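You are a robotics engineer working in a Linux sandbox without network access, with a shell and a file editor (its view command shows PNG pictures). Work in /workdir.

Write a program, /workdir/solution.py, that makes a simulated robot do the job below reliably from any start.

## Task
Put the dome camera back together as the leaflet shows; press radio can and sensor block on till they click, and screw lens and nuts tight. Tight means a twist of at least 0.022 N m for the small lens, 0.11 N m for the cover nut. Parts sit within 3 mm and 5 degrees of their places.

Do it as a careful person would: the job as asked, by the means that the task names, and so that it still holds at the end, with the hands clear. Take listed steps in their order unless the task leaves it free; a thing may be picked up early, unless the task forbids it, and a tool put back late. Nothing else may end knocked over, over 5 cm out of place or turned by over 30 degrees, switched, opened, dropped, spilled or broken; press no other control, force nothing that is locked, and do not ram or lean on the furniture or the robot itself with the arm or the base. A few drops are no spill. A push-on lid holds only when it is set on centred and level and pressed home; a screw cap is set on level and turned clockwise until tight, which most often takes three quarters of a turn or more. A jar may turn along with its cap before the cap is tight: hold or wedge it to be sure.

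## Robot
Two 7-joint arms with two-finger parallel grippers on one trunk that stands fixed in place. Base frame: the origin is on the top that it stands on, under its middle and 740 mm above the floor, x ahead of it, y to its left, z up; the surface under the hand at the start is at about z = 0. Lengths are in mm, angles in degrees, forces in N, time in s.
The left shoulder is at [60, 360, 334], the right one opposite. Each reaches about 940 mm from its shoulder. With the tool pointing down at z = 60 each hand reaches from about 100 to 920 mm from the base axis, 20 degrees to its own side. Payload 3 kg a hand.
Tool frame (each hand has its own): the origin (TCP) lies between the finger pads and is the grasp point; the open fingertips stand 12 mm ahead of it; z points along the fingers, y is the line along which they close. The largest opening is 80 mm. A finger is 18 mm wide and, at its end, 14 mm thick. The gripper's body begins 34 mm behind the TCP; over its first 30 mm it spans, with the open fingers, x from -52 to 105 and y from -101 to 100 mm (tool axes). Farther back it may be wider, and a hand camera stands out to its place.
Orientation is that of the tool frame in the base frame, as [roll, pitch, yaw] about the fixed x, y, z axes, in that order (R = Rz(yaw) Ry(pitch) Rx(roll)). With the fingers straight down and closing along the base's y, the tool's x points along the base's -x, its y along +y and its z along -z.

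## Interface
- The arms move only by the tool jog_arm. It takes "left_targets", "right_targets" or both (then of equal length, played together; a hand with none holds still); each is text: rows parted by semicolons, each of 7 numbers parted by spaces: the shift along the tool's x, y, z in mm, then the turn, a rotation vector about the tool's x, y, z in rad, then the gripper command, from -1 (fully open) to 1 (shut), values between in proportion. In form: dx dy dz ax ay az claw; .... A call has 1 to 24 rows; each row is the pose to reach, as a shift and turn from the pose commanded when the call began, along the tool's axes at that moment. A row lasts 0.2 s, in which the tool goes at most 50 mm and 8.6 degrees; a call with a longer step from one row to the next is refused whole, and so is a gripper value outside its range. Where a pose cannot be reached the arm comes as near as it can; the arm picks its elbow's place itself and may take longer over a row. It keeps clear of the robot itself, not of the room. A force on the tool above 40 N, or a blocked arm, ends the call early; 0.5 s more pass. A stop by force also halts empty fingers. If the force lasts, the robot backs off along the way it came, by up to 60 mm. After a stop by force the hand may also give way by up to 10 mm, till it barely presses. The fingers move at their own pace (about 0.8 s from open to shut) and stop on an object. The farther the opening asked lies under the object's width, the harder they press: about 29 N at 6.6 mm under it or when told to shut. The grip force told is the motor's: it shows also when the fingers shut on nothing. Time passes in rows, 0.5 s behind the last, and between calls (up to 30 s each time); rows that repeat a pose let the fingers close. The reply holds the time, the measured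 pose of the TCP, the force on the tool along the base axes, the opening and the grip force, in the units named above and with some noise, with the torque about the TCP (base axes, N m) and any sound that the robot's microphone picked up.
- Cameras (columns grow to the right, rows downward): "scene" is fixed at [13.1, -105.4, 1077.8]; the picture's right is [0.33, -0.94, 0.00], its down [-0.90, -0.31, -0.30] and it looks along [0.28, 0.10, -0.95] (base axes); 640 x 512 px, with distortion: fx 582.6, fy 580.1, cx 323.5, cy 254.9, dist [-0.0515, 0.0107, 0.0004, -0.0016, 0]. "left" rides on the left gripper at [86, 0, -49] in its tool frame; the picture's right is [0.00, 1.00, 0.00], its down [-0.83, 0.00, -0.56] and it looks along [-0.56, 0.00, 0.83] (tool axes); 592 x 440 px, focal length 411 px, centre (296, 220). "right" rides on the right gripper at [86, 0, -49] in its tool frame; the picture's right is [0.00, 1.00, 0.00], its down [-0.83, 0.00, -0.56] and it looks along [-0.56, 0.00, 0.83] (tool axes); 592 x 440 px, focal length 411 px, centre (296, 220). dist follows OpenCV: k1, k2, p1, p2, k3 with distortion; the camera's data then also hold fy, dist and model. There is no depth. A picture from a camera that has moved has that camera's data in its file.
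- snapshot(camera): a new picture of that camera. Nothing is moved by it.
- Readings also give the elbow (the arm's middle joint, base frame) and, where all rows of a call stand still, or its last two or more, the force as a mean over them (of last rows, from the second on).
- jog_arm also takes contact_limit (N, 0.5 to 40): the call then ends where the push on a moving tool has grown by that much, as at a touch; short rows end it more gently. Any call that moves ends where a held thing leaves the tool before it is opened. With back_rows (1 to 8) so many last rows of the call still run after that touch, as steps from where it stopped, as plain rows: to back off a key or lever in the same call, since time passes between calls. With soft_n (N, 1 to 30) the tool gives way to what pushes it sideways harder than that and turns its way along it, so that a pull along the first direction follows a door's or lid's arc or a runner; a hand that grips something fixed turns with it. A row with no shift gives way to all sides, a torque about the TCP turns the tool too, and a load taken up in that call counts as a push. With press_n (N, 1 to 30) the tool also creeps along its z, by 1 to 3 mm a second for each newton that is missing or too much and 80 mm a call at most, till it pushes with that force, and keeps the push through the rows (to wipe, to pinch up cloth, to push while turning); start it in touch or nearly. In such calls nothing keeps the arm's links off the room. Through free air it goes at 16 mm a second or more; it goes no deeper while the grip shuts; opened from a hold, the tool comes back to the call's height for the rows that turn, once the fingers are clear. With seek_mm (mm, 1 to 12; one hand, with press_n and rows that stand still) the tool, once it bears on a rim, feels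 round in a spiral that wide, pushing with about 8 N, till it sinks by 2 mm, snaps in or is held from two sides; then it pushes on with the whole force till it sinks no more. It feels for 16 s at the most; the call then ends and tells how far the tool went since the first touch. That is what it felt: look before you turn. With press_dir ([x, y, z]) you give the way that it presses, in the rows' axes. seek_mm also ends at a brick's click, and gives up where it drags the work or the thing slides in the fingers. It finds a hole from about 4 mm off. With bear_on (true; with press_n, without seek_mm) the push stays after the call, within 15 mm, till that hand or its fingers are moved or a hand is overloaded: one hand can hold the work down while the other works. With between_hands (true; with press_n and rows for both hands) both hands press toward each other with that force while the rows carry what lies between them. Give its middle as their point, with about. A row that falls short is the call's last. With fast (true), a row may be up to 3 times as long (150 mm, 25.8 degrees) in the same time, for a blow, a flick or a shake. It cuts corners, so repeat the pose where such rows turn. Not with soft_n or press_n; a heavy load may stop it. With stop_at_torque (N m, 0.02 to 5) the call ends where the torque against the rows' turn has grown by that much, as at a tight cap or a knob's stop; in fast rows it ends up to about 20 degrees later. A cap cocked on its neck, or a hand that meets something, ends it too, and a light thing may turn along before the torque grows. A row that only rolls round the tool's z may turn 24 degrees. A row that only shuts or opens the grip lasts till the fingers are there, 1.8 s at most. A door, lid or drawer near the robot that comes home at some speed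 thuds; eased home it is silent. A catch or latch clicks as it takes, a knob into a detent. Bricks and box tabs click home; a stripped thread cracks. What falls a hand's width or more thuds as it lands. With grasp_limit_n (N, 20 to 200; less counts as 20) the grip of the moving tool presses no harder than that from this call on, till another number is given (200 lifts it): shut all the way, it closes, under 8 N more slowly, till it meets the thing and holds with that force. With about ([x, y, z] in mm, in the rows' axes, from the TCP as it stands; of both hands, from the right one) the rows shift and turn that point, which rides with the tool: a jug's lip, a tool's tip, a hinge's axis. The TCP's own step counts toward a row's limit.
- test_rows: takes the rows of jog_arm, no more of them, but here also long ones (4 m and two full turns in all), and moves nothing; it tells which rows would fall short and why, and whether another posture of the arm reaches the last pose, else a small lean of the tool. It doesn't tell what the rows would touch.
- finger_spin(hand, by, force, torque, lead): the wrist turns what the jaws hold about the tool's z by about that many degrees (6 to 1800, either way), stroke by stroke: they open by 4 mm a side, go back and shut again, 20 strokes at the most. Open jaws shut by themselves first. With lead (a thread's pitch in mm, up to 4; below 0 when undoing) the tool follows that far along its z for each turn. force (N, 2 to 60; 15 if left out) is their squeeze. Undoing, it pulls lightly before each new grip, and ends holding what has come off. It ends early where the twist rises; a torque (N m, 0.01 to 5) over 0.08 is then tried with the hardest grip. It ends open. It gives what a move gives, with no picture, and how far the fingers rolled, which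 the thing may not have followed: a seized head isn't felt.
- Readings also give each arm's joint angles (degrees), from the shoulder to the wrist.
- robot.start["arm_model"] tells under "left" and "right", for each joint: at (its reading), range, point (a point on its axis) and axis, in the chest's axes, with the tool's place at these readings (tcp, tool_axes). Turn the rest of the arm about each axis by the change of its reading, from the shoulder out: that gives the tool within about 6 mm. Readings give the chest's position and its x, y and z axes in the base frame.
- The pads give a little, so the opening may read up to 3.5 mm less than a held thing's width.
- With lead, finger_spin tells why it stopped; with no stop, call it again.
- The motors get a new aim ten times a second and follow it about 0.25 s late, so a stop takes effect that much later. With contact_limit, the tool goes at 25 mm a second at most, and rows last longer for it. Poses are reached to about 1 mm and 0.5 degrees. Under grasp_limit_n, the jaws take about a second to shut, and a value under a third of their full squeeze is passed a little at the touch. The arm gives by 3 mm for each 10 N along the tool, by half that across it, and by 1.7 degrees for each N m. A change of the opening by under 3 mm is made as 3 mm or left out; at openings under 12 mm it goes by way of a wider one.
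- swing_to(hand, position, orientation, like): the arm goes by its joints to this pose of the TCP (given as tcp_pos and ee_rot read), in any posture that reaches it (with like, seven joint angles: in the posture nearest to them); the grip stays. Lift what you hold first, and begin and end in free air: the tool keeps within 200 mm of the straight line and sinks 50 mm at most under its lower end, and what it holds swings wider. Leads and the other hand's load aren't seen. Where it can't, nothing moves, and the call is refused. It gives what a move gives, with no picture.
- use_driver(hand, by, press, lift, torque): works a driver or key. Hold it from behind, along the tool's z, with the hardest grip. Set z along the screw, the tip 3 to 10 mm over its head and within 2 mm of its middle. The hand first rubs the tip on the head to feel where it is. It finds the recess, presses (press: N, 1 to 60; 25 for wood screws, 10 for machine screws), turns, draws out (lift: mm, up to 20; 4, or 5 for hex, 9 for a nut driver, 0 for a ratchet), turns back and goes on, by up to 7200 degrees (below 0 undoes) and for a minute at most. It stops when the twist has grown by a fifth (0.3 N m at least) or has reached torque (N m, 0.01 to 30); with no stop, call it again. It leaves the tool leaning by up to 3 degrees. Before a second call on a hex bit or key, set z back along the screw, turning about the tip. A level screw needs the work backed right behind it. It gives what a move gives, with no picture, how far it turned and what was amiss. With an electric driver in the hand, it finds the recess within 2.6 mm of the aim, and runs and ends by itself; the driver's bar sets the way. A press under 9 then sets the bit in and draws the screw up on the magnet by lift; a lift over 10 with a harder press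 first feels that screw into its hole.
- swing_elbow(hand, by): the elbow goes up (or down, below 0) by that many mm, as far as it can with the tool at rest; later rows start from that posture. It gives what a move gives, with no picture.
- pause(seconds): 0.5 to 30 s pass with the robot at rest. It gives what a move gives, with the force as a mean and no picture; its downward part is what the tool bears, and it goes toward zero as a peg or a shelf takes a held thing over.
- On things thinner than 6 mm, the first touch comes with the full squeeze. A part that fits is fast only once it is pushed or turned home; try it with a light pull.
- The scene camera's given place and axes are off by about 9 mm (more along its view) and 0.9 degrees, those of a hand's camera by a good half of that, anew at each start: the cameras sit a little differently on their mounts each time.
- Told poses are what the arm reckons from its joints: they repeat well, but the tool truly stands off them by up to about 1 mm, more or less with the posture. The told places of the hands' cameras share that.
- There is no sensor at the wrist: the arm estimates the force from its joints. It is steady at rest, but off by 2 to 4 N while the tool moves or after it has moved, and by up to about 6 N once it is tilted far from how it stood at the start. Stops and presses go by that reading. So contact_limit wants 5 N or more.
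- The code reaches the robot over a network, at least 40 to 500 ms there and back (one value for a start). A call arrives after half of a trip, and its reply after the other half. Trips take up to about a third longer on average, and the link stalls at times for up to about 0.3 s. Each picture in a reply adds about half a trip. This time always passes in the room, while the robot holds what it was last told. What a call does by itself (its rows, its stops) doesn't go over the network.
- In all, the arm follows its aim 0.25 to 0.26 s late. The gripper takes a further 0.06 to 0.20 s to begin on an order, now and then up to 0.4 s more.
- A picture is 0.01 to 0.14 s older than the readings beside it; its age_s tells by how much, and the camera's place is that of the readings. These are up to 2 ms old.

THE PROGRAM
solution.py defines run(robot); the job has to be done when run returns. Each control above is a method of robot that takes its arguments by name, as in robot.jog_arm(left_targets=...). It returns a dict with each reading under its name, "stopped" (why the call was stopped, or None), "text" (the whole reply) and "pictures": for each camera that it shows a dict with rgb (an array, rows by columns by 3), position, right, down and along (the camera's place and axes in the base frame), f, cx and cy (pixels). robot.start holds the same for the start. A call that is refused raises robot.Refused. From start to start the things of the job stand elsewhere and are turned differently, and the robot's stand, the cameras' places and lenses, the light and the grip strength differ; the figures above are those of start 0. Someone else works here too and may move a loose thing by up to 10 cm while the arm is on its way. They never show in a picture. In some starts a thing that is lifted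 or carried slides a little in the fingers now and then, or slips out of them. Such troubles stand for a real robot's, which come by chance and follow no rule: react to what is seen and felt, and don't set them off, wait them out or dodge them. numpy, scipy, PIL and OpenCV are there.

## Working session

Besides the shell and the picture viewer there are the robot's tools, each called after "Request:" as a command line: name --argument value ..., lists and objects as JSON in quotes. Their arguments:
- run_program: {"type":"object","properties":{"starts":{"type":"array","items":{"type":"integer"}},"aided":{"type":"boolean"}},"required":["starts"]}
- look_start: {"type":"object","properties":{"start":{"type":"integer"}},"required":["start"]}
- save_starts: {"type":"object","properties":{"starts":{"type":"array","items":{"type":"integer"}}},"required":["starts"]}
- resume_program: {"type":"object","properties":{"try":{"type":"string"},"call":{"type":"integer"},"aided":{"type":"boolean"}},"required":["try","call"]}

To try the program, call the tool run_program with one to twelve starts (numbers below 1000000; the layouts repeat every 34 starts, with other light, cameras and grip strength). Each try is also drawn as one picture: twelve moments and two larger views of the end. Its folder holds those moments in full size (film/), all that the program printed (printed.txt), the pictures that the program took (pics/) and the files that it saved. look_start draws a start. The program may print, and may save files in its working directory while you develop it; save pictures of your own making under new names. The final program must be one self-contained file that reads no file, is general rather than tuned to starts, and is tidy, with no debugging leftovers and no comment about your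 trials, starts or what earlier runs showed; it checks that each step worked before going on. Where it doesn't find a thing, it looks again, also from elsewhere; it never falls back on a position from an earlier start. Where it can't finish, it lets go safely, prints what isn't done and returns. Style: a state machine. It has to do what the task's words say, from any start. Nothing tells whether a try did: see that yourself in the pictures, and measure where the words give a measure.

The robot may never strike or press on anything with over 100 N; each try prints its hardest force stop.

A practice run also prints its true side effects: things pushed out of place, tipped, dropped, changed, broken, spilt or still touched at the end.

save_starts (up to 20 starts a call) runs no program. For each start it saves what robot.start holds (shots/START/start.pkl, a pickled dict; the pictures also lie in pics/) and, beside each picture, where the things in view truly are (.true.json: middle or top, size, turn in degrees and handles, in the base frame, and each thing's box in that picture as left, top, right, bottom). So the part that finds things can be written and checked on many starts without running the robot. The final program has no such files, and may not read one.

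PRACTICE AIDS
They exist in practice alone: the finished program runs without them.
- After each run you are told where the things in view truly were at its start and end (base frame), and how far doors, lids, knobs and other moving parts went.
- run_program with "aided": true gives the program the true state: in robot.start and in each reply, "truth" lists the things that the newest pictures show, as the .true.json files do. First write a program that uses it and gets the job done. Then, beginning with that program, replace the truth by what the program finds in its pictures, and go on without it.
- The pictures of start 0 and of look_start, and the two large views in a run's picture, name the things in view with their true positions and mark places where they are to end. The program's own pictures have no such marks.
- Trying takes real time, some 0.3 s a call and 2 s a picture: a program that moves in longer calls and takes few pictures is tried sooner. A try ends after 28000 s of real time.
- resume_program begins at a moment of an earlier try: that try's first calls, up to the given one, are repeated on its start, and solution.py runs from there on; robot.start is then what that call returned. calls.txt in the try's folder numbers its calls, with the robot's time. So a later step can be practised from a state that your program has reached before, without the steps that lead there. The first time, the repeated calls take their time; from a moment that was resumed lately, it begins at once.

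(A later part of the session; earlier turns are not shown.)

```bash
cd /workdir; cat dev/lib3.py dev/vis.py dev/g1.py dev/g2.py dev/mont.py summ.py
```

```text
import pickle
def box_distance(p, lo, hi):
    d = np.maximum(np.array(lo) - p, p - np.array(hi))
    return norm(np.maximum(d, 0)) + np.minimum(d.max(-1), 0)
class Room0:
    def __init__(s, base): s.base = base; s.top = 72.
    def distance(s, p):
        l = s.base.inv()(p); x, y, z = l[..., 0], l[..., 1], p[..., 2]
        leaflet = np.maximum.reduce([(229 - x) * 0.878 + z * 0.479, np.abs(y) - 213, z - 268])
        boom = np.hypot(p[..., 0] + 0.2 * np.maximum(z - 100, 0), p[..., 1]) - 22
        return np.minimum.reduce([z - s.top, leaflet, y + 640, 435 - x, boom, box_distance(p, (-110, -30, 0), (78, 30, 100)), box_distance(p, (-50, -50, 0), (50, 50, 45))])
class Dev3:
    def __init__(s, robot, base=None):
        s.r = robot; s.last = st = robot.start; s.grip = {'left': -1., 'right': -1.}
        m = st.get('arm_model') or ARM0
        ch = Pose(st['chest position'], np.array(st['chest axes']).T)
        s.A = {h: Arm(m[h], ch) for h in HANDS}
        s.T = {}
        for t in st.get('truth', []): s.T.setdefault(t['name'], []).append(t)
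        if base is None:
            c = s.T['camera mainboard'][0]['centre']; base = (c[0] - 39, c[1] - 255)
        s.room = Room0(flat(base[0], base[1], 0)); s.base = vec(base[0], base[1], 0)
    def pose(s, h): return Pose(s.last[h + '_tcp_pos'], Rotation.from_euler('xyz', s.last[h + '_ee_rot'], degrees=True).as_matrix())
    def q(s, h): return np.array(s.last[h + '_joint angles'])
    def st(s, h, tag=''):
        L = s.last
        print(tag, L['clock'], L[h + '_tcp_pos'], L[h + '_ee_rot'], 'q', L[h + '_joint angles'], 'F', L[h + '_wrist_force'], 'T', L[h + '_torque'], 'gap', L[h + '_finger_gap'], L[h + '_gripper_force'], {k: v for k, v in L.items() if not k.startswith(('left_', 'right_', 'chest', 'text', 'pictures', 'truth', 'clock', 'left joints', 'right joints', 'stops so', 'hardest')) and v})
    def jog(s, h, rows, **kw):
        s.last = s.r.jog_arm(**{h + '_targets': '; '.join(' '.join('%.5f' % v for v in r) for r in rows)}, **kw)
        return s.last
    def move(s, h, T, grip=None, step=40., hold=0, **kw):
        if grip is not None: s.grip[h] = grip
        D = s.pose(h).inv() * T; a = rotvec(D.R)
        n = max(1, math.ceil(max(norm(D.p) / step, math.degrees(norm(a)) / 8)))
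        rows = [[*(D.p * (i + 1) / n), *(a * (i + 1) / n), s.grip[h]] for i in range(n)]
        s.jog(h, (rows + rows[-1:] * hold)[:24], **kw)
        if s.last['stopped']: print('  stopped', s.last['stopped'])
    def clear(s, h, q):
        A = s.A[h]; o = 'left' if h == 'right' else 'right'
        c, r = A.balls(q, np.vstack([HAND_BALLS, finger_balls(80)[::4]]))
        oc, orad = s.A[o].balls(s.q(o))
        room = (s.room.distance(c[:, 7:]) - r[7:]).min(1)
        other = (norm(c[:, 10:, None] - oc[0][None, None]) - r[10:, None] - orad).min((1, 2))
        own = (norm(c[:, FOREARM_END, None] - c[:, None, TRUNK_END]) - r[FOREARM_END, None] - r[TRUNK_END]).min((1, 2))
        return np.minimum(room, np.minimum(other, own))
    def best(s, h, T):
        q = s.A[h].postures(T)
        if not len(q): return None
        c = s.clear(h, q)
        cost = np.abs(q[:, 2]) + np.abs(q[:, 4]) + 8 * np.maximum(0, 12 - s.A[h].slack(q)) + 5 * np.maximum(0, 30 - c)
        return q[np.argmin(cost + 1e4 * (c < 5))] if c.max() >= 5 else None
    def free(s, h, a, b):
        n = max(3, int(np.abs(a - b).max() / 4))
        c = s.clear(h, np.linspace(a, b, n))
        return c.min() > min(15, c[0] - 1, c[-1] - 1)
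    def swq(s, h, q):
        q = np.array(q, float); q0 = s.q(h); path = [q]
        if not s.free(h, q0, q):
            rng = np.random.default_rng(0)
            for i in range(300):
                v = np.clip((q + q0) / 2 + [0, -15, 0, -15, 0, 20, 0] + rng.normal(size=7) * (5 + i / 6), s.A[h].range[:, 0] + 5, s.A[h].range[:, 1] - 5)
                if s.clear(h, v)[0] > 20 and s.free(h, q0, v) and s.free(h, v, q): path = [v, q]; break
            else: print('no path'); return False
        for v in path:
            T = s.A[h].pose(v)
            try: s.last = s.r.swing_to(hand=h, position=T.p.tolist(), orientation=Rotation.from_matrix(T.R).as_euler('xyz', degrees=True).tolist(), like=v.tolist())
            except s.r.Refused as e: print('refused', h, T.p, e); return False
            if s.last['stopped']: print('  stopped', s.last['stopped']); return False
        return True
    def swing(s, h, T):
        q = s.best(h, T)
        if q is None: print('no posture', h, T.p); return False
        return s.swq(h, q)
    def park(s, h): return s.swq(h, [0, -30, 0, 120, 0, 90, 0])
    def begin(s):
        for h in HANDS:
            p = s.pose(h).p; s.move(h, Pose([min(p[0], 520), p[1], 400], pointing_down()))
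        for h in HANDS: s.park(h)
    def view_pose(s, target, dist, R): return Pose(np.array(target) - R @ vec(-0.5624, 0, 0.8269) * dist - R @ vec(86, 0, -49), R)
    def view(s, h, target, dist, R, name=None, up=110):
        T = s.view_pose(target, dist, R); p = s.pose(h)
        if p.p[2] < up - 3: s.move(h, p.shifted(Z * (up - p.p[2])))
        if not s.swing(h, T.shifted(Z * max(0, up - T.p[2]))): return
        if T.p[2] < up: s.move(h, T)
        s.last = s.r.pause(seconds=0.5)
        s.st(h, name); return s.snap(h, name)
    def snap(s, h, name=None):
        r = s.r.snapshot(camera=h); pic = r['pictures'][h]
        if name:
            d = {k: v for k, v in r.items() if k != 'pictures'}; d['pic'] = pic; d['hand'] = h; d['last'] = {k: v for k, v in s.last.items() if k != 'pictures'}
            pickle.dump(d, open(name + '.pkl', 'wb'))
        return pic
import pickle,sys,glob,time
for f in sorted(glob.glob('/workdir/src/[a-f]_*.py')): exec(open(f).read())
sys.path.insert(0,'/workdir/dev')
from mont import mont
np.set_printoptions(precision=2,suppress=True,linewidth=170)
def campose(p): return Pose(p['position'],Rotation.from_matrix(np.c_[p['right'],p['down'],p['along']]).as_matrix())
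_a=math.atan2(0.5624,0.8269)
NOM=Pose((86,0,-49),np.c_[Y,(-math.cos(_a),0,-math.sin(_a)),(-math.sin(_a),0,math.cos(_a))])
def load(f,mount=None,hand=None):
    d=pickle.load(open(f,'rb')); tool=campose(d['pic'])*NOM.inv()
    h=d.get('hand',hand)
    v=View(d['pic'],tool,mount or NOM,d.get(f'{h}_finger_gap',d.get('last',{}).get(f'{h}_finger_gap',80))); v.d=d; v.hand=h; return v
def draw(v,items,sc=3,crop=None,others=()):
    im=cv2.resize(np.clip(v.image[:,:,::-1]*min(2.5,max(1,110/v.image.mean())),0,255).astype(np.uint8),None,fx=sc,fy=sc,interpolation=cv2.INTER_CUBIC)
    allp=[]
    for shape,pose in items:
        rows=v.outline(shape,pose,others); uv=v.project(pose(rows[:,:3])); allp.append(uv)
        for u in uv: cv2.circle(im,tuple(np.round(((u+0.5)*sc-0.5)*8).astype(int)),8,(0,0,255),-1,cv2.LINE_AA,3)
    if crop:
        uv=np.vstack(allp) if allp and len(np.vstack(allp)) else np.array([[296,220]]); c=((uv.min(0)+uv.max(0))/2*sc).astype(int); h=crop//2
        im=cv2.copyMakeBorder(im,h,h,h,h,0)[c[1]:c[1]+crop,c[0]:c[0]+crop]
    return im
def geofit(make,par,free,views,poses,reaches=(4,3,2,2,1.5),extra=None):
    """offline: fit the shape's dimensions and a 6-dof pose for each view"""
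    par=dict(par); poses=list(poses)
    for reach in reaches:
        Js=[];O=[];W=[]; n=len(free)
        for k,v in enumerate(views):
            eye=poses[k].inv()(v.camera.p); step=3*norm(eye)/v.f
            def rows(p): return np.vstack([r for pc in make(**p) for r in pc.edges(eye,step)])
            r0=rows(par); ok=v.shows(poses[k](r0[:,:3]))&~hidden_by(make(**par),r0[:,:3],eye)
            ic=v.camera.inv()*poses[k]; s,al,ac=v.edge_frames(r0[ok],ic); o,c=v.match(s,al,ac,r0[ok,6],reach)
            J=np.zeros((ok.sum(),n+6*len(views)+6))
            for i,name in enumerate(free):
                r1=rows({**par,name:par[name]+1e-5})
                if len(r1)==len(r0): J[:,i]=dot(v.pixels(ic(r1[ok,:3]))-s,ac)/1e-5
            for i in range(6):
                J[:,n+6*k+i]=J[:,-6+i]=dot(v.project(poses[k].nudged(1e-5*np.eye(6)[i])(r0[ok,:3]))-s,ac)/1e-5
            Js.append(J);O.append(o);W.append(edge_weight(c))
        J=np.vstack(Js);o=np.concatenate(O);w=np.concatenate(W)
        pr=np.diag(1/np.r_[np.full(n,1.5),np.tile([.15,.15,.15,.0005,.0005,.0005],len(views)),extra if extra is not None else [3,3,1e-4,1e-6,1e-6,.05]]**2); st=np.zeros(J.shape[1])
        for sc in (reach,reach/2,reach/3,reach/4):
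            t=w/(1+((o-J@st)/sc)**2)**2; st=np.linalg.solve((J.T*t)@J+pr,(J.T*t)@o)
        for i,name in enumerate(free): par[name]+=st[i]
        poses=[p.nudged(st[n+6*k:n+6*k+6]+st[-6:]) for k,p in enumerate(poses)]
    print('support',np.mean(w*(np.abs(o-J@st)<1)).round(2),{k:round(float(x),2) for k,x in par.items()})
    return par,poses
from vis import *
import inspect
def base(R=78,zr=11,go=73,gi=70,zg=15,fl=4,sx=62,bx=-35.56,by=50.8,sr=2.5,st=60,tr=1.5,spx=-40,spi=14.5,spo=17.3,sph=7,dx=14,dy=-37,dl=37,dw=25,dli=32,dwi=20,px=14,p1=2,p2=39,b1=5.2,b2=4,bh=7,r1=2.5,r2=1.5,h1=12,h2=12,ry=21,rl=22,rw=8,coarse=0):
    S=((sx,0),(bx,by),(bx,-by))
    c=[Round(R,0,zr,bore=gi,rims=''),Round(go,zr,zg,bore=gi,rims=''),ring_mark(go,zr,tone=-1),ring_mark(gi,fl,tone=1),Round(gi,0,fl,rims='')]
    if coarse: return c+[Round(sr,fl,st-1,at=a,rims='') for a in S]+[ring_mark(gi,zg,tone=1)]
    return c+[ring_mark(R,zr,tone=1),ring_mark(gi,zg,tone=1),
      *[Round(sr,fl,st-1,at=a,rims='foot side') for a in S],*[ring_mark(tr,st,at=a) for a in S],Round(spo,fl,sph,bore=spi,at=(spx,0),rims='top foot'),
      box(dl,dw,fl,sph,(dx,dy),rims='top',solid=False),box_mark(dli,dwi,sph,(dx,dy)),
      Round(b1,fl,bh,at=(px,p1)),Round(b2,fl,bh,at=(px,p2)),Round(r1,bh,h1,at=(px,p1)),Round(r2,bh,h2,at=(px,p2)),box(rl,rw,fl,bh,(px,ry))]
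def defaults(f): return {k:float(p.default) for k,p in inspect.signature(f).parameters.items()}
def calib(shape,vs,B,m0=NOM,reaches=(16,10,6,4,3,2,2),zs=3):
    def placed(x,v): return B.nudged(np.r_[x[6:9],0,0,x[9]]), v.tool*m0.nudged(x[:6])
    x,s,n=fit_edges(shape,vs,placed,[5,5,5,.01,.01,.01,5,5,zs,.05],reaches); m=m0.nudged(x[:6]); B=B.nudged(np.r_[x[6:9],0,0,x[9]])
    for v in vs: v.camera=v.tool*m
    print(m.p,np.degrees(rotvec(m.R@NOM.R.T)),B.p,round(B.yaw,2),round(s,2),n)
    return m,B
if __name__=='__main__':
    par=defaults(base); ims=[]; V={h:[load(f'../runs/007_start0/cal_{h}{k}.pkl') for k in range(8)] for h in HANDS}; M={};BB={}
    for h in HANDS:
        m,B=calib(base(**{**par,'coarse':1}),V[h],flat(300,45,8),reaches=(30,20,10,6))
        M[h],BB[h]=calib(base(**par),V[h],B,m,reaches=(6,4,3,2))
    for it in range(3):
        par,_=geofit(base,par,[k for k in par if k not in('coarse','R','fl')],V['left'],[BB['left']]*8,extra=[3,3,3,1e-6,1e-6,.05])
        for h in HANDS: M[h],BB[h]=calib(base(**par),V[h],BB[h],M[h],reaches=(4,3,2,2))
    for h in HANDS:
        for v in V[h]:
            F=Fit(base(**par),[v],BB[h],[2,2,0,0,0,2],(3,2,2)); print(h,F.pose.p,round(F.pose.yaw,2),round(F.support,2))
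        ims+=[draw(V[h][k],[(base(**par),BB[h])],1.6) for k in (1,4)]
    pickle.dump((M,BB,par),open('cal0.pkl','wb'))
    mont(ims,2)
from g1 import *
def base(R=78,zr=13.5,go=73,gi=70,gt=70,zg=17,fl=6,sx=61,bx=-35,by=50,sr=2.5,st=60,tr=1.5,spx=-38,spi=14.3,spo=17,sph=9,dx=14,dy=-36,dl=36,dw=24,dli=31.5,dwi=19.5,dh=9,px=14,p1=2,p2=38,b1=5.2,b2=4,bh=8.5,r1=2.6,r2=1.5,h1=14,h2=14,ry=20,rl=22,rw=8,rh=8.5):
    S=((sx,0),(bx,by),(bx,-by)); wl=(dl-dli)/2; ww=(dw-dwi)/2
    return [Round(R,0,zr,bore=gi,rims=''),Round(go,zr,zg,bore=gt,rims=''),ring_mark(go,zr,tone=-1),ring_mark(gi,fl,tone=1),Round(gi,0,fl,rims=''),ring_mark(R,zr,tone=1),ring_mark(gt,zg,tone=1),
      *[Round(sr,fl,st-1,at=a,rims='foot side') for a in S],*[ring_mark(tr,st,at=a) for a in S],Round(spo,fl,sph,bore=spi,at=(spx,0),rims='top foot',tone=1),
      box(dl,dw,fl,dh,(dx,dy),rims='top foot',solid=False,tone=1),box(dli,dwi,fl,dh,(dx,dy),rims='top foot',solid=False,tone=-1),
      *[box(wl,dw,fl,dh,(dx+s*(dl-wl)/2,dy),rims='') for s in(-1,1)],*[box(dl,ww,fl,dh,(dx,dy+s*(dw-ww)/2),rims='') for s in(-1,1)],
      Round(b1,fl,bh,at=(px,p1),tone=1),Round(b2,fl,bh,at=(px,p2),tone=1),Round(r1,bh,h1,at=(px,p1),tone=1),Round(r2,bh,h2,at=(px,p2),tone=1),box(rl,rw,fl,rh,(px,ry),rims='top foot',tone=1)]
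if __name__=='__main__':
    M,BB,_=pickle.load(open('cal0.pkl','rb')); par=defaults(base)
    V={h:[load(f'../runs/007_start0/cal_{h}{k}.pkl',M[h]) for k in range(8)] for h in HANDS}
    for h in HANDS: BB[h].p[2]-=2.2
    for it in range(2):
        for h in HANDS[::-1]:
            p2,_=geofit(base,par,[k for k in par if k not in('R','st')],V[h],[BB[h]]*8,extra=[3,3,3,1e-6,1e-6,.05])
        par=p2
        for h in HANDS: M[h],BB[h]=calib(base(**par),V[h],BB[h],M[h],reaches=(4,3,2,2))
    pickle.dump((M,BB,par),open('cal1.pkl','wb'))
    mont([draw(V['left'][k],[(base(**par),BB['left'])],3)[150:1150,400:1400] for k in (1,5)],2,0.9)
import sys,pickle,numpy as np,cv2
def load(p):
    if p.endswith('.pkl'): return pickle.load(open(p,'rb'))['pic']['rgb'][:,:,::-1].copy()
    return cv2.imread(p)
def mont(ims,cols,scale=1.,out='/workdir/pics/m.png',labels=None):
    ims=[cv2.resize(i,None,fx=scale,fy=scale,interpolation=cv2.INTER_CUBIC if scale>1 else cv2.INTER_AREA) for i in ims]
    h=max(i.shape[0] for i in ims); w=max(i.shape[1] for i in ims)
    rows=(len(ims)+cols-1)//cols
    W=np.zeros((rows*h,cols*w,3),np.uint8)
    for k,i in enumerate(ims):
        W[(k//cols)*h:(k//cols)*h+i.shape[0],(k%cols)*w:(k%cols)*w+i.shape[1]]=i
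        if labels: cv2.putText(W,str(labels[k]),((k%cols)*w+3,(k//cols)*h+14),0,0.45,(0,255,255),1,cv2.LINE_AA)
    cv2.imwrite(out,W)
if __name__=='__main__':
    cols=int(sys.argv[1]); sc=float(sys.argv[2]); fs=sys.argv[3:]
    mont([load(f) for f in fs],cols,sc,labels=[f.split('/')[-1] for f in fs])
import json,pickle,numpy as np
from PIL import Image
for s in range(34):
    d=json.load(open(f'shots/{s}/pics/000_scene.true.json'))
    st=pickle.load(open(f'shots/{s}/start.pkl','rb'))
    key=[k for k in d if isinstance(d[k],list)][0]
    print('==',s,st['left_tcp_pos'],st['right_tcp_pos'],st['pictures']['scene']['position'],st['pictures']['scene']['along'],st['pictures']['scene']['f'],st['pictures']['left']['f'], st['pictures']['left'].get('dist'))
    print('   '+'; '.join(f"{x['name'].split()[-1]} {x['centre'][0]:.0f},{x['centre'][1]:.0f},{x['centre'][2]:.0f} y{x['yaw']:.0f}"+(f" T{x['tilt']}" if x['tilt'] else '') for x in d[key]))
```

View /workdir/start0/pics/000_scene.png

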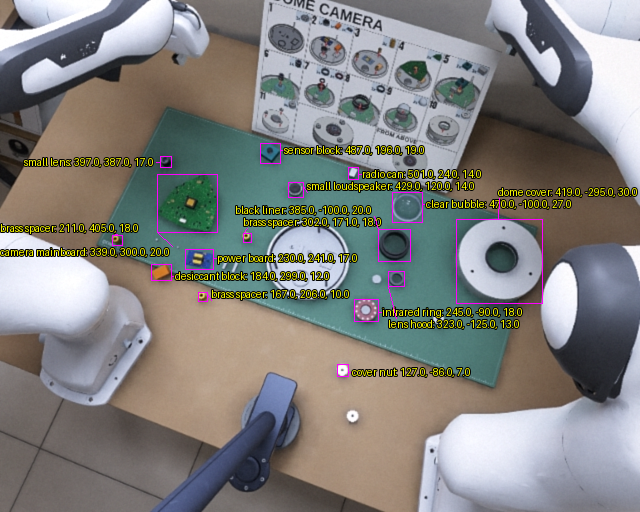

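```bash
cd /workdir; python3 summ.py | cut -c1-620; cat shots/0/pics/000_scene.true.json | head -c 2500
```

```text
== 0 [446.2, 343.1, 335.7] [639.1, -220.8, 331.7] [  13.1 -105.4 1077.8] [ 0.285   0.0993 -0.9534] 582.6 411.4 None
   board 230,241,17 y-82 T10; block 184,299,12 y-134 T23; loudspeaker 429,120,14 y-167; spacer 302,171,18 y96; spacer 167,206,10 y-107; spacer 211,405,18 y-118; mainboard 339,300,20 y-90; ring 245,-90,18 y-90; hood 323,-125,13 y-152; liner 385,-100,20 y-90; bubble 470,-100,27 y-90; cover 419,-295,30 y45; can 501,24,14 y-3; block 487,196,19 y-16; lens 397,387,17 y159; nut 127,-86,7 y-65
== 1 [580.8, -11.6, 271.5] [405.1, -535.8, 276.8] [ -79.1   52.9 1454.6] [ 0.2178 -0.1167 -0.969 ] 648.0 411.4 None
   board 281,-15,15 y-42; block 195,84,14 y-162; loudspeaker 444,-151,14 y-47; spacer 183,-147,10 y-170; spacer 154,71,10 y-160; spacer 291,213,18 y43; mainboard 339,100,20 y-90; ring 245,-290,18 y-90; hood 310,-399,13 y-122; liner 385,-300,20 y-90; bubble 466,-291,27 y-100; cover 462,-500,30 y119; can 367,-27,14 y-124; block 471,63,19 y-63; lens 337,211,17 y-22; nut 149,-246,7 y-133
== 2 [498.4, 157.8, 348.1] [532.0, -367.3, 353.8] [  35.9  -32.  1086.6] [ 0.1728 -0.0172 -0.9848] 518.4 411.4 None
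   board 194,274,15 y49; block 184,-163,12 y-139 T24; loudspeaker 488,-45,14 y150; spacer 174,218,6 y91 T90; spacer 225,108,18 y59; spacer 263,316,18 y-93; mainboard 339,200,20 y-90; ring 245,-190,18 y-90; hood 353,-316,13 y116; liner 450,15,20 y-90; bubble 348,-216,27 y83; cover 313,-454,30 y76; can 410,-99,14 y-56; block 483,107,19 y65; lens 374,320,17 y9; nut 145,-142,7 y2
== 3 [491.4, 246.6, 307.5] [633.0, -154.4, 284.5] [ 109.3  -29.2 1036.9] [ 0.1707  0.0472 -0.9842] 552.2 411.4 None
   board 170,234,7 y85; block 251,210,14 y-21; loudspeaker 413,141,14 y-58; spacer 216,251,18 y-11; spacer 199,80,18 y175; spacer 195,358,18 y-54; mainboard 339,300,20 y-90; ring 245,-90,18 y-90; hood 313,-66,13 y-16; liner 377,-107,20 y-2; bubble 470,-100,27 y-90; cover 387,-255,30 y11; can 504,97,14 y162; block 436,41,19 y-12; lens 490,306,17 y117; nut 86,-194,7 y-64
== 4 [582.4, 139.7, 336.9] [485.8, -270.3, 335.5] [ -99.6 -155.6 1101.2] [ 0.397   0.1751 -0.901 ] 577.9 411.4 None
   board 198,98,15 y-173; block 180,-167,10 y172 T36; loudspeaker 412,6,14 y2; spacer 249,191,18 y-175; spacer 117,196,10 y151; spacer 294,330,18 y-114; mainboard 339,200,20 y-90; ring 245,-190,18 y-90; hood 310,-190,13 y-90; liner 385,-200,20 y-90; bubble 471,-143,27 y-123; cover 420,-414,30 y160; can 463,-10,14 y-137; block 459,138,19 y100; lens 430,188,17 y27; nut 273,-280,15 y42
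== 5 [532.5, -42.3, 254.3] [437.1, -487.4, 343.2] [ -22.4  -91.4 1062.9] [ 0.2501  0.0118 -0.9681] 577.7 411.4 None
   board 174,-254,12 y-28 T11; block 194,157,14 y32; loudspeaker 478,19,14 y49; spacer 160,222,10 y36; spacer 228,112,18 y-27; spacer 269,299,18 y-94; mainboard 339,200,20 y-90; ring 245,-190,18 y-90; hood 310,-190,13 y-90; liner 427,-97,20 y80; bubble 470,-200,27 y-90; cover 385,-345,30 y-90; can 403,36,14 y99; block 494,155,19 y-175; lens 448,257,17 y-153; nut 181,-125,10 y-104 T41
== 6 [665.3, 10.3, 314.1] [417.8, -431.3, 355.3] [ -22.6  -46.2 1046.7] [ 0.2714 -0.0672 -0.9601] 551.4 411.4 None
   board 174,-73,12 y-27 T11; block 146,75,6 y-138; loudspeaker 482,36,14 y105; spacer 174,-125,6 y92 T90; spacer 222,75,18 y50; spacer 280,254,18 y-126; mainboard 339,150,20 y-90; ring 245,-240,18 y-90; hood 323,-265,13 y-25; liner 355,17,20 y91; bubble 481,-112,27 y97; cover 457,-423,30 y-12; can 484,-221,14 y87; block 432,-179,19 y-3; lens 478,150,17 y-38; nut 220,-320,15 y85
== 7 [543.7, 305.9, 251.6] [571.9, -244.5, 286.9] [   3.9   15.1 1128.1] [ 0.1864 -0.0133 -0.9824] 532.9 411.4 None
   board 148,228,7 y-96; block 103,-145,6 y136; loudspeaker 492,71,14 y-124; spacer 294,50,18 y160; spacer 192,283,18 y-144; spacer 221,325,18 y-76; mainboard 339,200,20 y-90; ring 245,-190,18 y-90; hood 329,-227,13 y18; liner 480,-102,20 y-162; bubble 453,-270,27 y14; cover 450,-413,30 y77; can 368,51,14 y-89; block 440,145,19 y-90; lens 453,301,17 y-111; nut 195,-315,15 y59
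== 8 [637.5, 243.3, 278.9] [573.7, -253.3, 310.9] [ -52.9  -62.4 1082.4] [ 0.3433  0.0406 -0.9383] 486.7 411.4 None
   board 169,96,7 y-101; block 173,271,6 y-159; loudspeaker 466,48,14 y-135; spacer 191,342,18 y-116; spacer 139,220,10 y3; spacer 243,389,18 y-5; mainboard 339,300,20 y-90; ring 245,-90,18 y-90; hood 319,-184,13 y-18; liner 464,122,20 y-14; bubble 378,-103,27 y103; cover 426,-324,30 y139; can 464,-35,14 y27; block 464,242,19 y-36; lens 488,315,17 y79; nut 172,17,7 y20
== 9 [648.8, 136.7, 300.2] [564.2, -374.2, 260.8] [-82.9 -79.6 999.6] [ 0.4118  0.023  -0.911 ] 469.6 411.4 None
   board 177,70,12 y-71 T13; block 192,-109,14 y81; loudspeaker 465,-115,14 y129; spacer 237,55,18 y-17; spacer 128,134,10 y7; spacer 312,310,18 y26; mainboard 339,200,20 y-90; ring 245,-190,18 y-90; hood 501,-333,13 y44; liner 440,-20,20 y-152; bubble 470,-200,27 y-90; cover 385,-345,30 y-90; can 479,127,14 y-60; block 356,96,19 y-14; lens 493,232,17 y98; nut 197,-217,15 y139
== 10 [501.7, 398.3, 245.9] [579.7, -59.9, 313.9] [  21.7  -79.8 1090.8] [ 0.2551  0.1758 -0.9508] 593.3 411.4 None
   board 183,250,13 y-127 T15; block 231,304,14 y79; loudspeaker 457,163,14 y-50; spacer 255,213,18 y127; spacer 191,81,18 y58; spacer 231,413,18 y65; mainboard 339,300,20 y-90; ring 245,-90,18 y-90; hood 310,-90,13 y-90; liner 385,-100,20 y-90; bubble 470,-100,27 y-90; cover 403,-295,30 y-56; can 493,250,14 y-49; block 463,14,19 y151; lens 358,387,17 y0; nut 91,-154,7 y67
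== 11 [577.0, 237.0, 289.4] [545.9, -140.8, 285.5] [-90.9 -15.  883.3] [ 0.4634 -0.1007 -0.8804] 301.7 411.4 None
   board 157,242,7 y13; block 112,-87,6 y-127; loudspeaker 416,-19,14 y-70; spacer 176,123,6 y-86 T90; spacer 306,167,18 y96; spacer 255,341,18 y42; mainboard 339,250,20 y-90; ring 245,-140,18 y-90; hood 526,-255,10 y-109 T25; liner 385,-150,20 y-90; bubble 470,-150,27 y-90; cover 417,-387,30 y-86; can 473,169,14 y65; block 427,90,19 y-146; lens 490,254,17 y57; nut 101,-235,7 y32
== 12 [522.5, 74.7, 320.2] [504.7, -327.5, 355.4] [-142.9 -176.8 1081.3] [ 0.3648  0.0727 -0.9283] 507.3 411.4 None
   board 105,-112,7 y-167; block 153,219,14 y71; loudspeaker 435,157,14 y-146; spacer 121,-34,10 y17; spacer 149,169,18 y174; spacer 210,266,18 y-74; mainboard 289,250,20 y-90; ring 195,-140,18 y-90; hood 267,-163,13 y-176; liner 335,-150,20 y-90; bubble 376,-66,27 y102; cover 411,-352,30 y59; can 355,-6,14 y94; block 440,63,19 y12; lens 418,270,17 y-161; nut 181,-185,15 y160
== 13 [638.5, 220.3, 330.8] [590.9, -297.9, 265.9] [  80.2 -147.6 1125.2] [ 0.1235  0.1683 -0.978 ] 556.0 411.4 None
   board 146,262,7 y-100; block 137,-203,6 y165; loudspeaker 473,-2,14 y-172; spacer 109,141,10 y-51; spacer 178,-16,10 y26; spacer 317,296,18 y-89; mainboard 339,200,20 y-90; ring 245,-190,18 y-90; hood 310,-190,13 y-90; liner 386,-183,20 y0; bubble 347,82,27 y-91; cover 469,-387,30 y58; can 479,68,14 y-72; block 427,-20,19 y-93; lens 494,278,17 y-109; nut 257,-313,15 y19
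== 14 [496.1, 259.1, 276.4] [588.9, -247.8, 296.2] [-97.4 -24.9 880.5] [ 0.4062 -0.1621 -0.8993] 299.8 411.4 None
   board 141,165,7 y-124; block 110,87,6 y-42; loudspeaker 415,-89,14 y138; spacer 174,-203,10 y10; spacer 173,-34,10 y-79; spacer 206,250,18 y118; mainboard 339,150,20 y-90; ring 245,-240,18 y-90; hood 317,7,13 y-5; liner 385,-250,20 y-90; bubble 475,-178,27 y96; cover 439,-446,30 y138; can 499,82,14 y-86; block 466,-22,19 y-158; lens 487,171,17 y109; nut 284,-318,15 y164
== 15 [601.6, 159.2, 272.1] [550.8, -242.3, 270.7] [ -83.   -72.3 1074.4] [ 0.3854  0.025  -0.9224] 580.5 411.4 None
   board 169,125,11 y48 T10; block 191,210,14 y-151; loudspeaker 466,33,14 y-41; spacer 258,81,18 y5; spacer 181,288,10 y99; spacer 301,303,18 y-164; mainboard 339,200,20 y-90; ring 245,-190,18 y-90; hood 310,-190,13 y-90; liner 460,-41,20 y-137; bubble 399,-250,27 y-117; cover 426,-417,30 y-159; can 453,-126,14 y-119; block 439,88,19 y-73; lens 363,291,17 y114; nut 228,-293,15 y90
== 16 [626.7, -15.6, 332.5] [483.4, -467.2, 283.3] [-91.2  -1.1 881.7] [ 0.4531 -0.0065 -0.8914] 269.1 411.4 None
   board 158,-244,7 y-65; block 162,201,6 y113; loudspeaker 467,-38,14 y-179; spacer 15,212,10 y95; mainboard 339,200,20 y-90; ring 245,-190,18 y-90; hood 310,-190,13 y-90; liner 473,33,20 y98; bubble 424,-208,27 y-77; cover 435,-426,30 y4; block 357,75,19 y-15; lens 460,288,17 y104; nut 295,-307,15 y-50; nut 180,-142,9 y-31 T20; nut 212,-326,15 y-112; leaflet 625,-55,133 y-90
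== 17 [630.7, 18.3, 312.9] [487.0, -340.6, 292.3] [  -3.   -71.9 1065. ] [ 0.1761 -0.0097 -0.9843] 522.8 411.4 None
   board 129,166,12 y-70 T15; block 98,80,6 y-121; loudspeaker 315,30,14 y-90; spacer 95,-250,10 y-86; spacer 188,53,18 y115; spacer 241,257,18 y-135; mainboard 289,150,20 y-90; ring 195,-240,18 y-90; hood 444,-365,13 y9; liner 410,-164,20 y-120; bubble 409,-56,27 y-28; cover 306,-408,30 y90; can 423,9,14 y-107; block 428,99,19 y173; lens 426,198,17 y-34; nut 127,-170,10 y85 T90
== 18 [518.1, 173.6, 342.3] [530.1, -230.9, 329.6] [ -69.5  -53.9 1077.7] [ 0.2918  0.0022 -0.9565] 580.5 411.4 None
   board 159,231,7 y0; block 166,324,6 y173; loudspeaker 444,111,14 y108; spacer 158,-116,10 y149; spacer 235,103,18 y145; spacer 250,261,18 y-6; mainboard 339,250,20 y-90; ring 245,-140,18 y-90; hood 317,-186,13 y117; liner 385,-150,20 y-90; bubble 469,-180,27 y-41; cover 389,-373,30 y-105; can 401,79,14 y156; block 431,-34,19 y-150; lens 444,284,17 y-18; nut 222,-253,15 y-87
== 19 [606.5, 119.8, 320.4] [481.1, -257.6, 270.3] [ -19.1 -162.4 1079.1] [ 0.224   0.1954 -0.9548] 639.7 411.4 None
   board 177,191,12 y-7 T12; block 173,-94,6 y-28; loudspeaker 382,58,14 y-31; spacer 250,176,18 y6; spacer 170,-19,6 y-86 T90; spacer 250,294,18 y36; mainboard 339,200,20 y-90; ring 245,-190,18 y-90; hood 310,-190,13 y-90; liner 459,-203,20 y97; bubble 467,-85,27 y-73; cover 436,-415,30 y-166; can 337,93,14 y140; block 492,64,19 y-49; lens 440,288,17 y102; nut 191,-147,15 y52
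== 20 [555.3, 70.3, 344.2] [442.8, -300.8, 330.3] [  42.5 -127.7 1071. ] [ 0.1529  0.1509 -0.9767] 548.2 411.4 None
   board 177,-69,12 y130 T12; block 136,146,6 y151; loudspeaker 440,42,14 y-2; spacer 55,173,10 y-160; spacer 110,198,10 y-152; spacer 327,280,18 y-134; mainboard 339,200,20 y-90; ring 245,-190,18 y-90; hood 310,-190,13 y-90; liner 415,-208,20 y163; bubble 435,-33,27 y16; cover 372,-374,30 y1; can 497,-49,14 y-160; block 490,41,19 y-70; lens 433,240,17 y92; nut 162,-231,7 y-125
== 21 [518.5, 336.9, 265.0] [632.4, -99.0, 263.8] [  85.7  -15.8 1112.8] [ 0.1788  0.0656 -0.9817] 608.7 411.4 None
   board 181,276,13 y128 T13; block 17,225,6 y24; loudspeaker 479,100,14 y-7; spacer 193,198,18 y-140; spacer 200,88,18 y-108; spacer 295,392,18 y-175; mainboard 339,300,20 y-90; ring 245,-90,18 y-90; hood 318,-126,13 y93; liner 387,-121,20 y-62; bubble 470,-100,27 y-90; cover 444,-320,30 y32; can 354,198,14 y-4; block 469,154,19 y-144; lens 459,382,17 y119; nut 180,-114,9 y106 T19
== 22 [588.6, 160.4, 276.9] [484.7, -367.1, 254.9] [  -4.3 -147.2 1071.8] [ 0.285   0.1632 -0.9445] 587.3 411.4 None
   board 157,183,7 y-114; block 276,52,14 y-111; loudspeaker 477,94,14 y-92; spacer 176,-122,10 y-117; spacer 201,109,18 y-7; spacer 219,272,18 y-30; mainboard 339,200,20 y-90; ring 245,-190,18 y-90; hood 518,-314,13 y160; liner 385,-200,20 y-90; bubble 466,-139,27 y1; cover 384,-403,30 y21; can 403,88,14 y140; block 443,-48,19 y-45; lens 366,286,17 y30; nut 114,-136,7 y-114
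== 23 [629.1, 247.9, 258.2] [462.4, -281.5, 310.1] [  15.5   70.3 1077.4] [ 0.2185 -0.073  -0.9731] 519.4 411.4 None
   board 175,142,11 y-88 T17; block 174,324,9 y-146 T90; loudspeaker 492,-16,14 y-118; spacer 301,61,18 y-160; spacer 171,71,6 y85 T90; spacer 241,272,18 y56; mainboard 339,200,20 y-90; ring 245,-190,18 y-90; hood 310,-190,13 y-90; liner 370,-189,20 y-6; bubble 468,-149,27 y-28; cover 394,-422,30 y-35; can 474,118,14 y-161; block 447,-38,19 y3; lens 369,323,17 y127; nut 267,-281,15 y-179
== 24 [529.3, 392.3, 303.9] [553.8, -84.0, 281.1] [-194.4  212.  1440.7] [ 0.2869 -0.1404 -0.9476] 648.0 411.4 None
   board 101,164,7 y91; block 121,-113,6 y-47; loudspeaker 404,-61,14 y89; spacer 149,151,18 y105; spacer 255,94,18 y129; mainboard 289,250,20 y-90; ring 195,-140,18 y-90; hood 260,-140,13 y-90; liner 404,29,20 y125; bubble 350,-154,27 y-60; cover 427,-336,30 y121; can 405,140,14 y-117; block 330,114,19 y-157; lens 461,257,17 y-153; nut 14,-201,7 y111; nut 123,-10,7 y-154
== 25 [549.9, 101.2, 348.2] [428.2, -404.5, 320.0] [-113.8   29.9 1402.7] [ 0.2396 -0.1051 -0.9652] 648.0 411.4 None
   board 146,103,7 y-92; block 200,80,14 y-106; loudspeaker 413,-169,14 y-170; spacer 141,12,10 y-155; spacer 192,200,18 y-159; spacer 256,202,18 y151; mainboard 339,100,20 y-90; ring 245,-290,18 y-90; hood 319,-329,13 y1; liner 451,-361,20 y-141; bubble 471,-165,27 y91; cover 350,-537,30 y-177; can 496,28,14 y-30; block 368,-35,19 y31; lens 369,183,17 y-128; nut 200,-342,15 y-55
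== 26 [484.9, -4.8, 299.0] [499.9, -468.8, 346.3] [  32.9 -157.6 1114.4] [ 0.1706  0.0723 -0.9827] 589.8 411.4 None
   board 186,184,14 y-46 T15; block 171,-40,9 y6 T90; loudspeaker 429,-78,14 y-112; spacer 271,-1,18 y-164; spacer 182,-80,10 y27; spacer 256,212,18 y-72; mainboard 339,100,20 y-90; ring 245,-290,18 y-90; hood 310,-290,13 y-90; liner 337,-29,20 y-97; bubble 435,-148,27 y-70; cover 401,-480,30 y-52; can 492,4,14 y55; block 400,-24,19 y16; lens 432,179,17 y-178; nut 201,-354,15 y-93
== 27 [502.6, 128.1, 328.1] [472.8, -224.4, 324.7] [ -64.4  104.3 1031. ] [ 0.2912 -0.1031 -0.9511] 502.2 411.4 None
   board 181,226,13 y52 T13; block 195,91,14 y77; loudspeaker 452,-86,14 y-92; spacer 147,-156,10 y-37; spacer 162,143,10 y18; spacer 221,288,18 y59; mainboard 339,200,20 y-90; ring 245,-190,18 y-90; hood 497,-334,13 y-50; liner 385,-200,20 y-90; bubble 470,-200,27 y-90; cover 385,-345,30 y-90; can 478,40,14 y165; block 416,95,19 y95; lens 411,308,17 y150; nut 248,-297,15 y162
== 28 [596.8, 200.7, 340.3] [513.7, -397.6, 275.3] [  49.2  -55.1 1094.9] [ 0.1404 -0.0068 -0.9901] 510.4 411.4 None
   board 166,90,11 y-130 T9; block 281,96,14 y24; loudspeaker 437,-96,14 y44; spacer 196,145,18 y-23; spacer 160,227,10 y-6; spacer 233,294,18 y-145; mainboard 339,200,20 y-90; ring 245,-190,18 y-90; hood 524,-318,11 y133 T33; liner 354,-256,20 y-154; bubble 470,-200,27 y-90; cover 378,-417,30 y133; can 461,-46,14 y-46; block 387,54,19 y112; lens 502,166,17 y72; nut 292,49,15 y17
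== 29 [628.6, 294.0, 262.3] [558.4, -158.1, 268.5] [ -76.2 -149.8 1029.5] [ 0.3819  0.2306 -0.895 ] 511.4 411.4 None
   board 167,195,11 y56 T10; block 192,362,14 y18; loudspeaker 440,10,14 y114; spacer 250,236,18 y11; spacer 171,5,10 y27; spacer 234,338,18 y-178; mainboard 339,250,20 y-90; ring 245,-140,18 y-90; hood 327,-155,13 y-104; liner 385,-150,20 y-90; bubble 470,-150,27 y-90; cover 429,-325,30 y81; can 501,206,14 y-10; block 425,-39,19 y-9; lens 502,293,17 y11; nut 281,-202,15 y-63
== 30 [553.6, 15.9, 286.0] [495.0, -454.3, 284.1] [  27.9 -219.3 1145.6] [ 0.1907  0.1649 -0.9677] 648.0 411.4 None
   board 131,-34,12 y75 T17; block 141,64,14 y141; loudspeaker 398,111,14 y-49; spacer 19,81,10 y53; spacer 4,159,10 y-169; spacer 219,260,18 y-104; mainboard 289,150,20 y-90; ring 195,-240,18 y-90; hood 278,-315,13 y-125; liner 335,-250,20 y-90; bubble 420,-250,27 y-90; cover 378,-475,30 y-175; can 416,-54,14 y161; block 370,-92,19 y-160; lens 452,206,17 y16; nut 55,-193,7 y139
== 31 [515.5, 110.3, 340.3] [485.5, -262.0, 331.9] [  37.   -53.4 1102.3] [ 0.1875  0.0035 -0.9823] 579.0 411.4 None
   board 167,238,11 y59 T10; block 174,299,6 y-97; loudspeaker 461,22,14 y-177; spacer 175,147,6 y94 T90; spacer 194,52,18 y19; spacer 235,272,18 y10; mainboard 339,200,20 y-90; ring 245,-190,18 y-90; hood 310,-190,13 y-90; liner 375,-217,20 y167; bubble 470,-228,27 y-2; cover 391,-408,30 y171; can 451,-144,14 y-12; block 464,142,19 y159; lens 499,219,17 y-44; nut 201,-305,15 y64
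== 32 [556.9, -63.0, 322.7] [469.9, -480.5, 287.7] [  15.   -66.3 1099.5] [ 0.1709 -0.026  -0.9849] 489.8 411.4 None
   board 146,138,7 y-78; block 179,-287,11 y97 T19; loudspeaker 337,1,14 y113; spacer 238,-19,18 y52; spacer 157,9,10 y-7; spacer 212,229,18 y-74; mainboard 339,100,20 y-90; ring 245,-290,18 y-90; hood 310,-290,13 y-90; liner 451,-151,20 y-86; bubble 436,-267,27 y-69; cover 335,-538,30 y-124; can 399,-38,14 y78; block 479,-14,19 y-143; lens 435,207,17 y95; nut 192,-326,15 y-67
== 33 [601.5, 354.4, 348.2] [568.8, -119.7, 351.1] [  72.  -127.9 1113.9] [ 0.1725  0.2154 -0.9612] 558.2 411.4 None
   board 178,207,12 y174 T13; block 251,247,14 y-171; loudspeaker 425,4,14 y72; spacer 194,271,18 y-157; spacer 198,133,18 y-105; spacer 214,423,18 y9; mainboard 339,300,20 y-90; ring 245,-90,18 y-90; hood 310,-90,13 y-90; liner 383,-113,20 y-131; bubble 470,-100,27 y-90; cover 359,-337,30 y-120; can 507,243,14 y-69; block 458,178,19 y-128; lens 490,335,17 y53; nut 181,-13,9 y41 T20
{"time_s": 0.0, "things": [{"name": "power board", "centre": [230.0, 241.0, 17.0], "size": [48.0, 30.0, 13.0], "yaw": -82.0, "tilt": 10, "foot_top_z": [8.0, 27.0], "box": [185, 249, 213, 269]}, {"name": "desiccant block", "centre": [184.0, 299.0, 12.0], "size": [18.0, 30.0, 12.0], "yaw": -134.0, "tilt": 23, "foot_top_z": [0.0, 24.0], "box": [151, 264, 171, 280]}, {"name": "small loudspeaker", "centre": [429.0, 120.0, 14.0], "size": [27.0, 27.0, 12.0], "yaw": -167.0, "tilt": 0, "foot_top_z": [8.0, 20.0], "box": [288, 182, 303, 197]}, {"name": "brass spacer", "centre": [302.0, 171.0, 18.0], "size": [13.0, 13.0, 20.0], "yaw": 96.0, "tilt": 0, "foot_top_z": [8.0, 28.0], "box": [243, 233, 251, 242]}, {"name": "brass spacer", "centre": [167.0, 206.0, 10.0], "size": [13.0, 13.0, 20.0], "yaw": -107.0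, "tilt": 0, "foot_top_z": [0.0, 20.0], "box": [198, 292, 207, 301]}, {"name": "brass spacer", "centre": [211.0, 405.0, 18.0], "size": [13.0, 13.0, 20.0], "yaw": -118.0, "tilt": 0, "foot_top_z": [8.0, 28.0], "box": [112, 235, 122, 245]}, {"name": "camera mainboard", "centre": [339.0, 300.0, 20.0], "size": [114.0, 118.0, 11.0], "yaw": -90.0, "tilt": 0, "foot_top_z": [15.0, 26.0], "box": [157, 174, 217, 232]}, {"name": "infrared ring", "centre": [245.0, -90.0, 18.0], "size": [42.0, 42.0, 6.0], "yaw": -90.0, "tilt": 0, "foot_top_z": [15.0, 21.0], "box": [354, 299, 378, 321]}, {"name": "lens hood", "centre": [323.0, -125.0, 13.0], "size": [28.0, 28.0, 9.0], "yaw": -152.0, "tilt": 0, "foot_top_z": [8.0, 17.0], "box": [388, 271, 404, 286]}, {"name": "black liner", "centre": [385.0, -100.0, 20.0], "size": [58.0, 58.0, 23.0], "yaw": -90.0, "tilt": 0, "foot_top_z": [8.0, 31.0], "box": [378, 229, 410, 261]}, {"name": "clear bubble", "centre": [470.0, -100.0, 27.0], "size": [60.0, 60.0, 39.0], "yaw": -90.0, "tilt": 0, "foot_top_z": [8.0, 47.0], "box": [392, 192, 422, 222]}, {"name": "dome cover", "centre": [419.0, -295.0, 30.0], "size": [156.0, 156.0, 44.0], "yaw": 45.0, "tilt": 0, "foot_top_z": [8.0, 52.0], "box": [456, 219, 542, 303]}, {"name": "radio can", "centre": [501.0, 24.0, 14.0], "size": [18.0, 12.0, 13.0], "yaw": -3.0, "tilt": 0, "foot_top_z": [8.0, 21.0], "box": [348, 167, 358, 179]}, {"name": "sensor block", "centre": [487.0, 196.0, 19.0], "size": [28.0, 28.0, 21.0], "yaw": -16.0, "tilt": 0, "foot_top_z": [8.0, 29.0], "box": [260, 143, 280, 163]}, {"name": "small lens", "centre": [397.0, 387.0, 17.0], "size": [18.0, 18.0, 18.0], "yaw": 159.0, "tilt": 0, "foot_top_z":
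```

```bash
cd /workdir/dev; ls ../runs/005_start0/*.pkl ../runs/006_start0/*.pkl ../runs/004_start0/*.pkl ../runs/002_start1/ | tr '\n' ' '; python3 mont.py 3 1 ../runs/005_start0/p{7,8,9,10,11,15}.pkl ../runs/006_start0/{block,can,spk,lens,spacer,main_top}.pkl
```

```text
../runs/004_start0/all.pkl ../runs/004_start0/l0_-105.pkl ../runs/004_start0/l0_-55.pkl ../runs/004_start0/l0_105.pkl ../runs/004_start0/l0_185.pkl ../runs/004_start0/l0_25.pkl ../runs/004_start0/l1_-105.pkl ../runs/004_start0/l1_-55.pkl ../runs/004_start0/l1_105.pkl ../runs/004_start0/l1_185.pkl ../runs/004_start0/l1_25.pkl ../runs/004_start0/l2_-105.pkl ../runs/004_start0/l2_-55.pkl ../runs/004_start0/l2_105.pkl ../runs/004_start0/l2_185.pkl ../runs/004_start0/l2_25.pkl ../runs/005_start0/base_-120.pkl ../runs/005_start0/base_-60.pkl ../runs/005_start0/base_0.pkl ../runs/005_start0/base_60.pkl ../runs/005_start0/base_top.pkl ../runs/005_start0/base_top_far.pkl ../runs/005_start0/main_top.pkl ../runs/005_start0/p0.pkl ../runs/005_start0/p1.pkl ../runs/005_start0/p10.pkl ../runs/005_start0/p11.pkl ../runs/005_start0/p12.pkl ../runs/005_start0/p13.pkl ../runs/005_start0/p14.pkl ../runs/005_start0/p15.pkl ../runs/005_start0/p2.pkl ../runs/005_start0/p3.pkl ../runs/005_start0/p4.pkl ../runs/005_start0/p5.pkl ../runs/005_start0/p6.pkl ../runs/005_start0/p7.pkl ../runs/005_start0/p8.pkl ../runs/005_start0/p9.pkl ../runs/006_start0/block.pkl ../runs/006_start0/can.pkl ../runs/006_start0/hand0.pkl ../runs/006_start0/hand1.pkl ../runs/006_start0/hand2.pkl ../runs/006_start0/lens.pkl ../runs/006_start0/main_top.pkl ../runs/006_start0/spacer.pkl ../runs/006_start0/spk.pkl ../runs/006_start0/stand1.pkl ../runs/006_start0/stand2.pkl ../runs/006_start0/stand3.pkl  ../runs/002_start1/: pics 
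```

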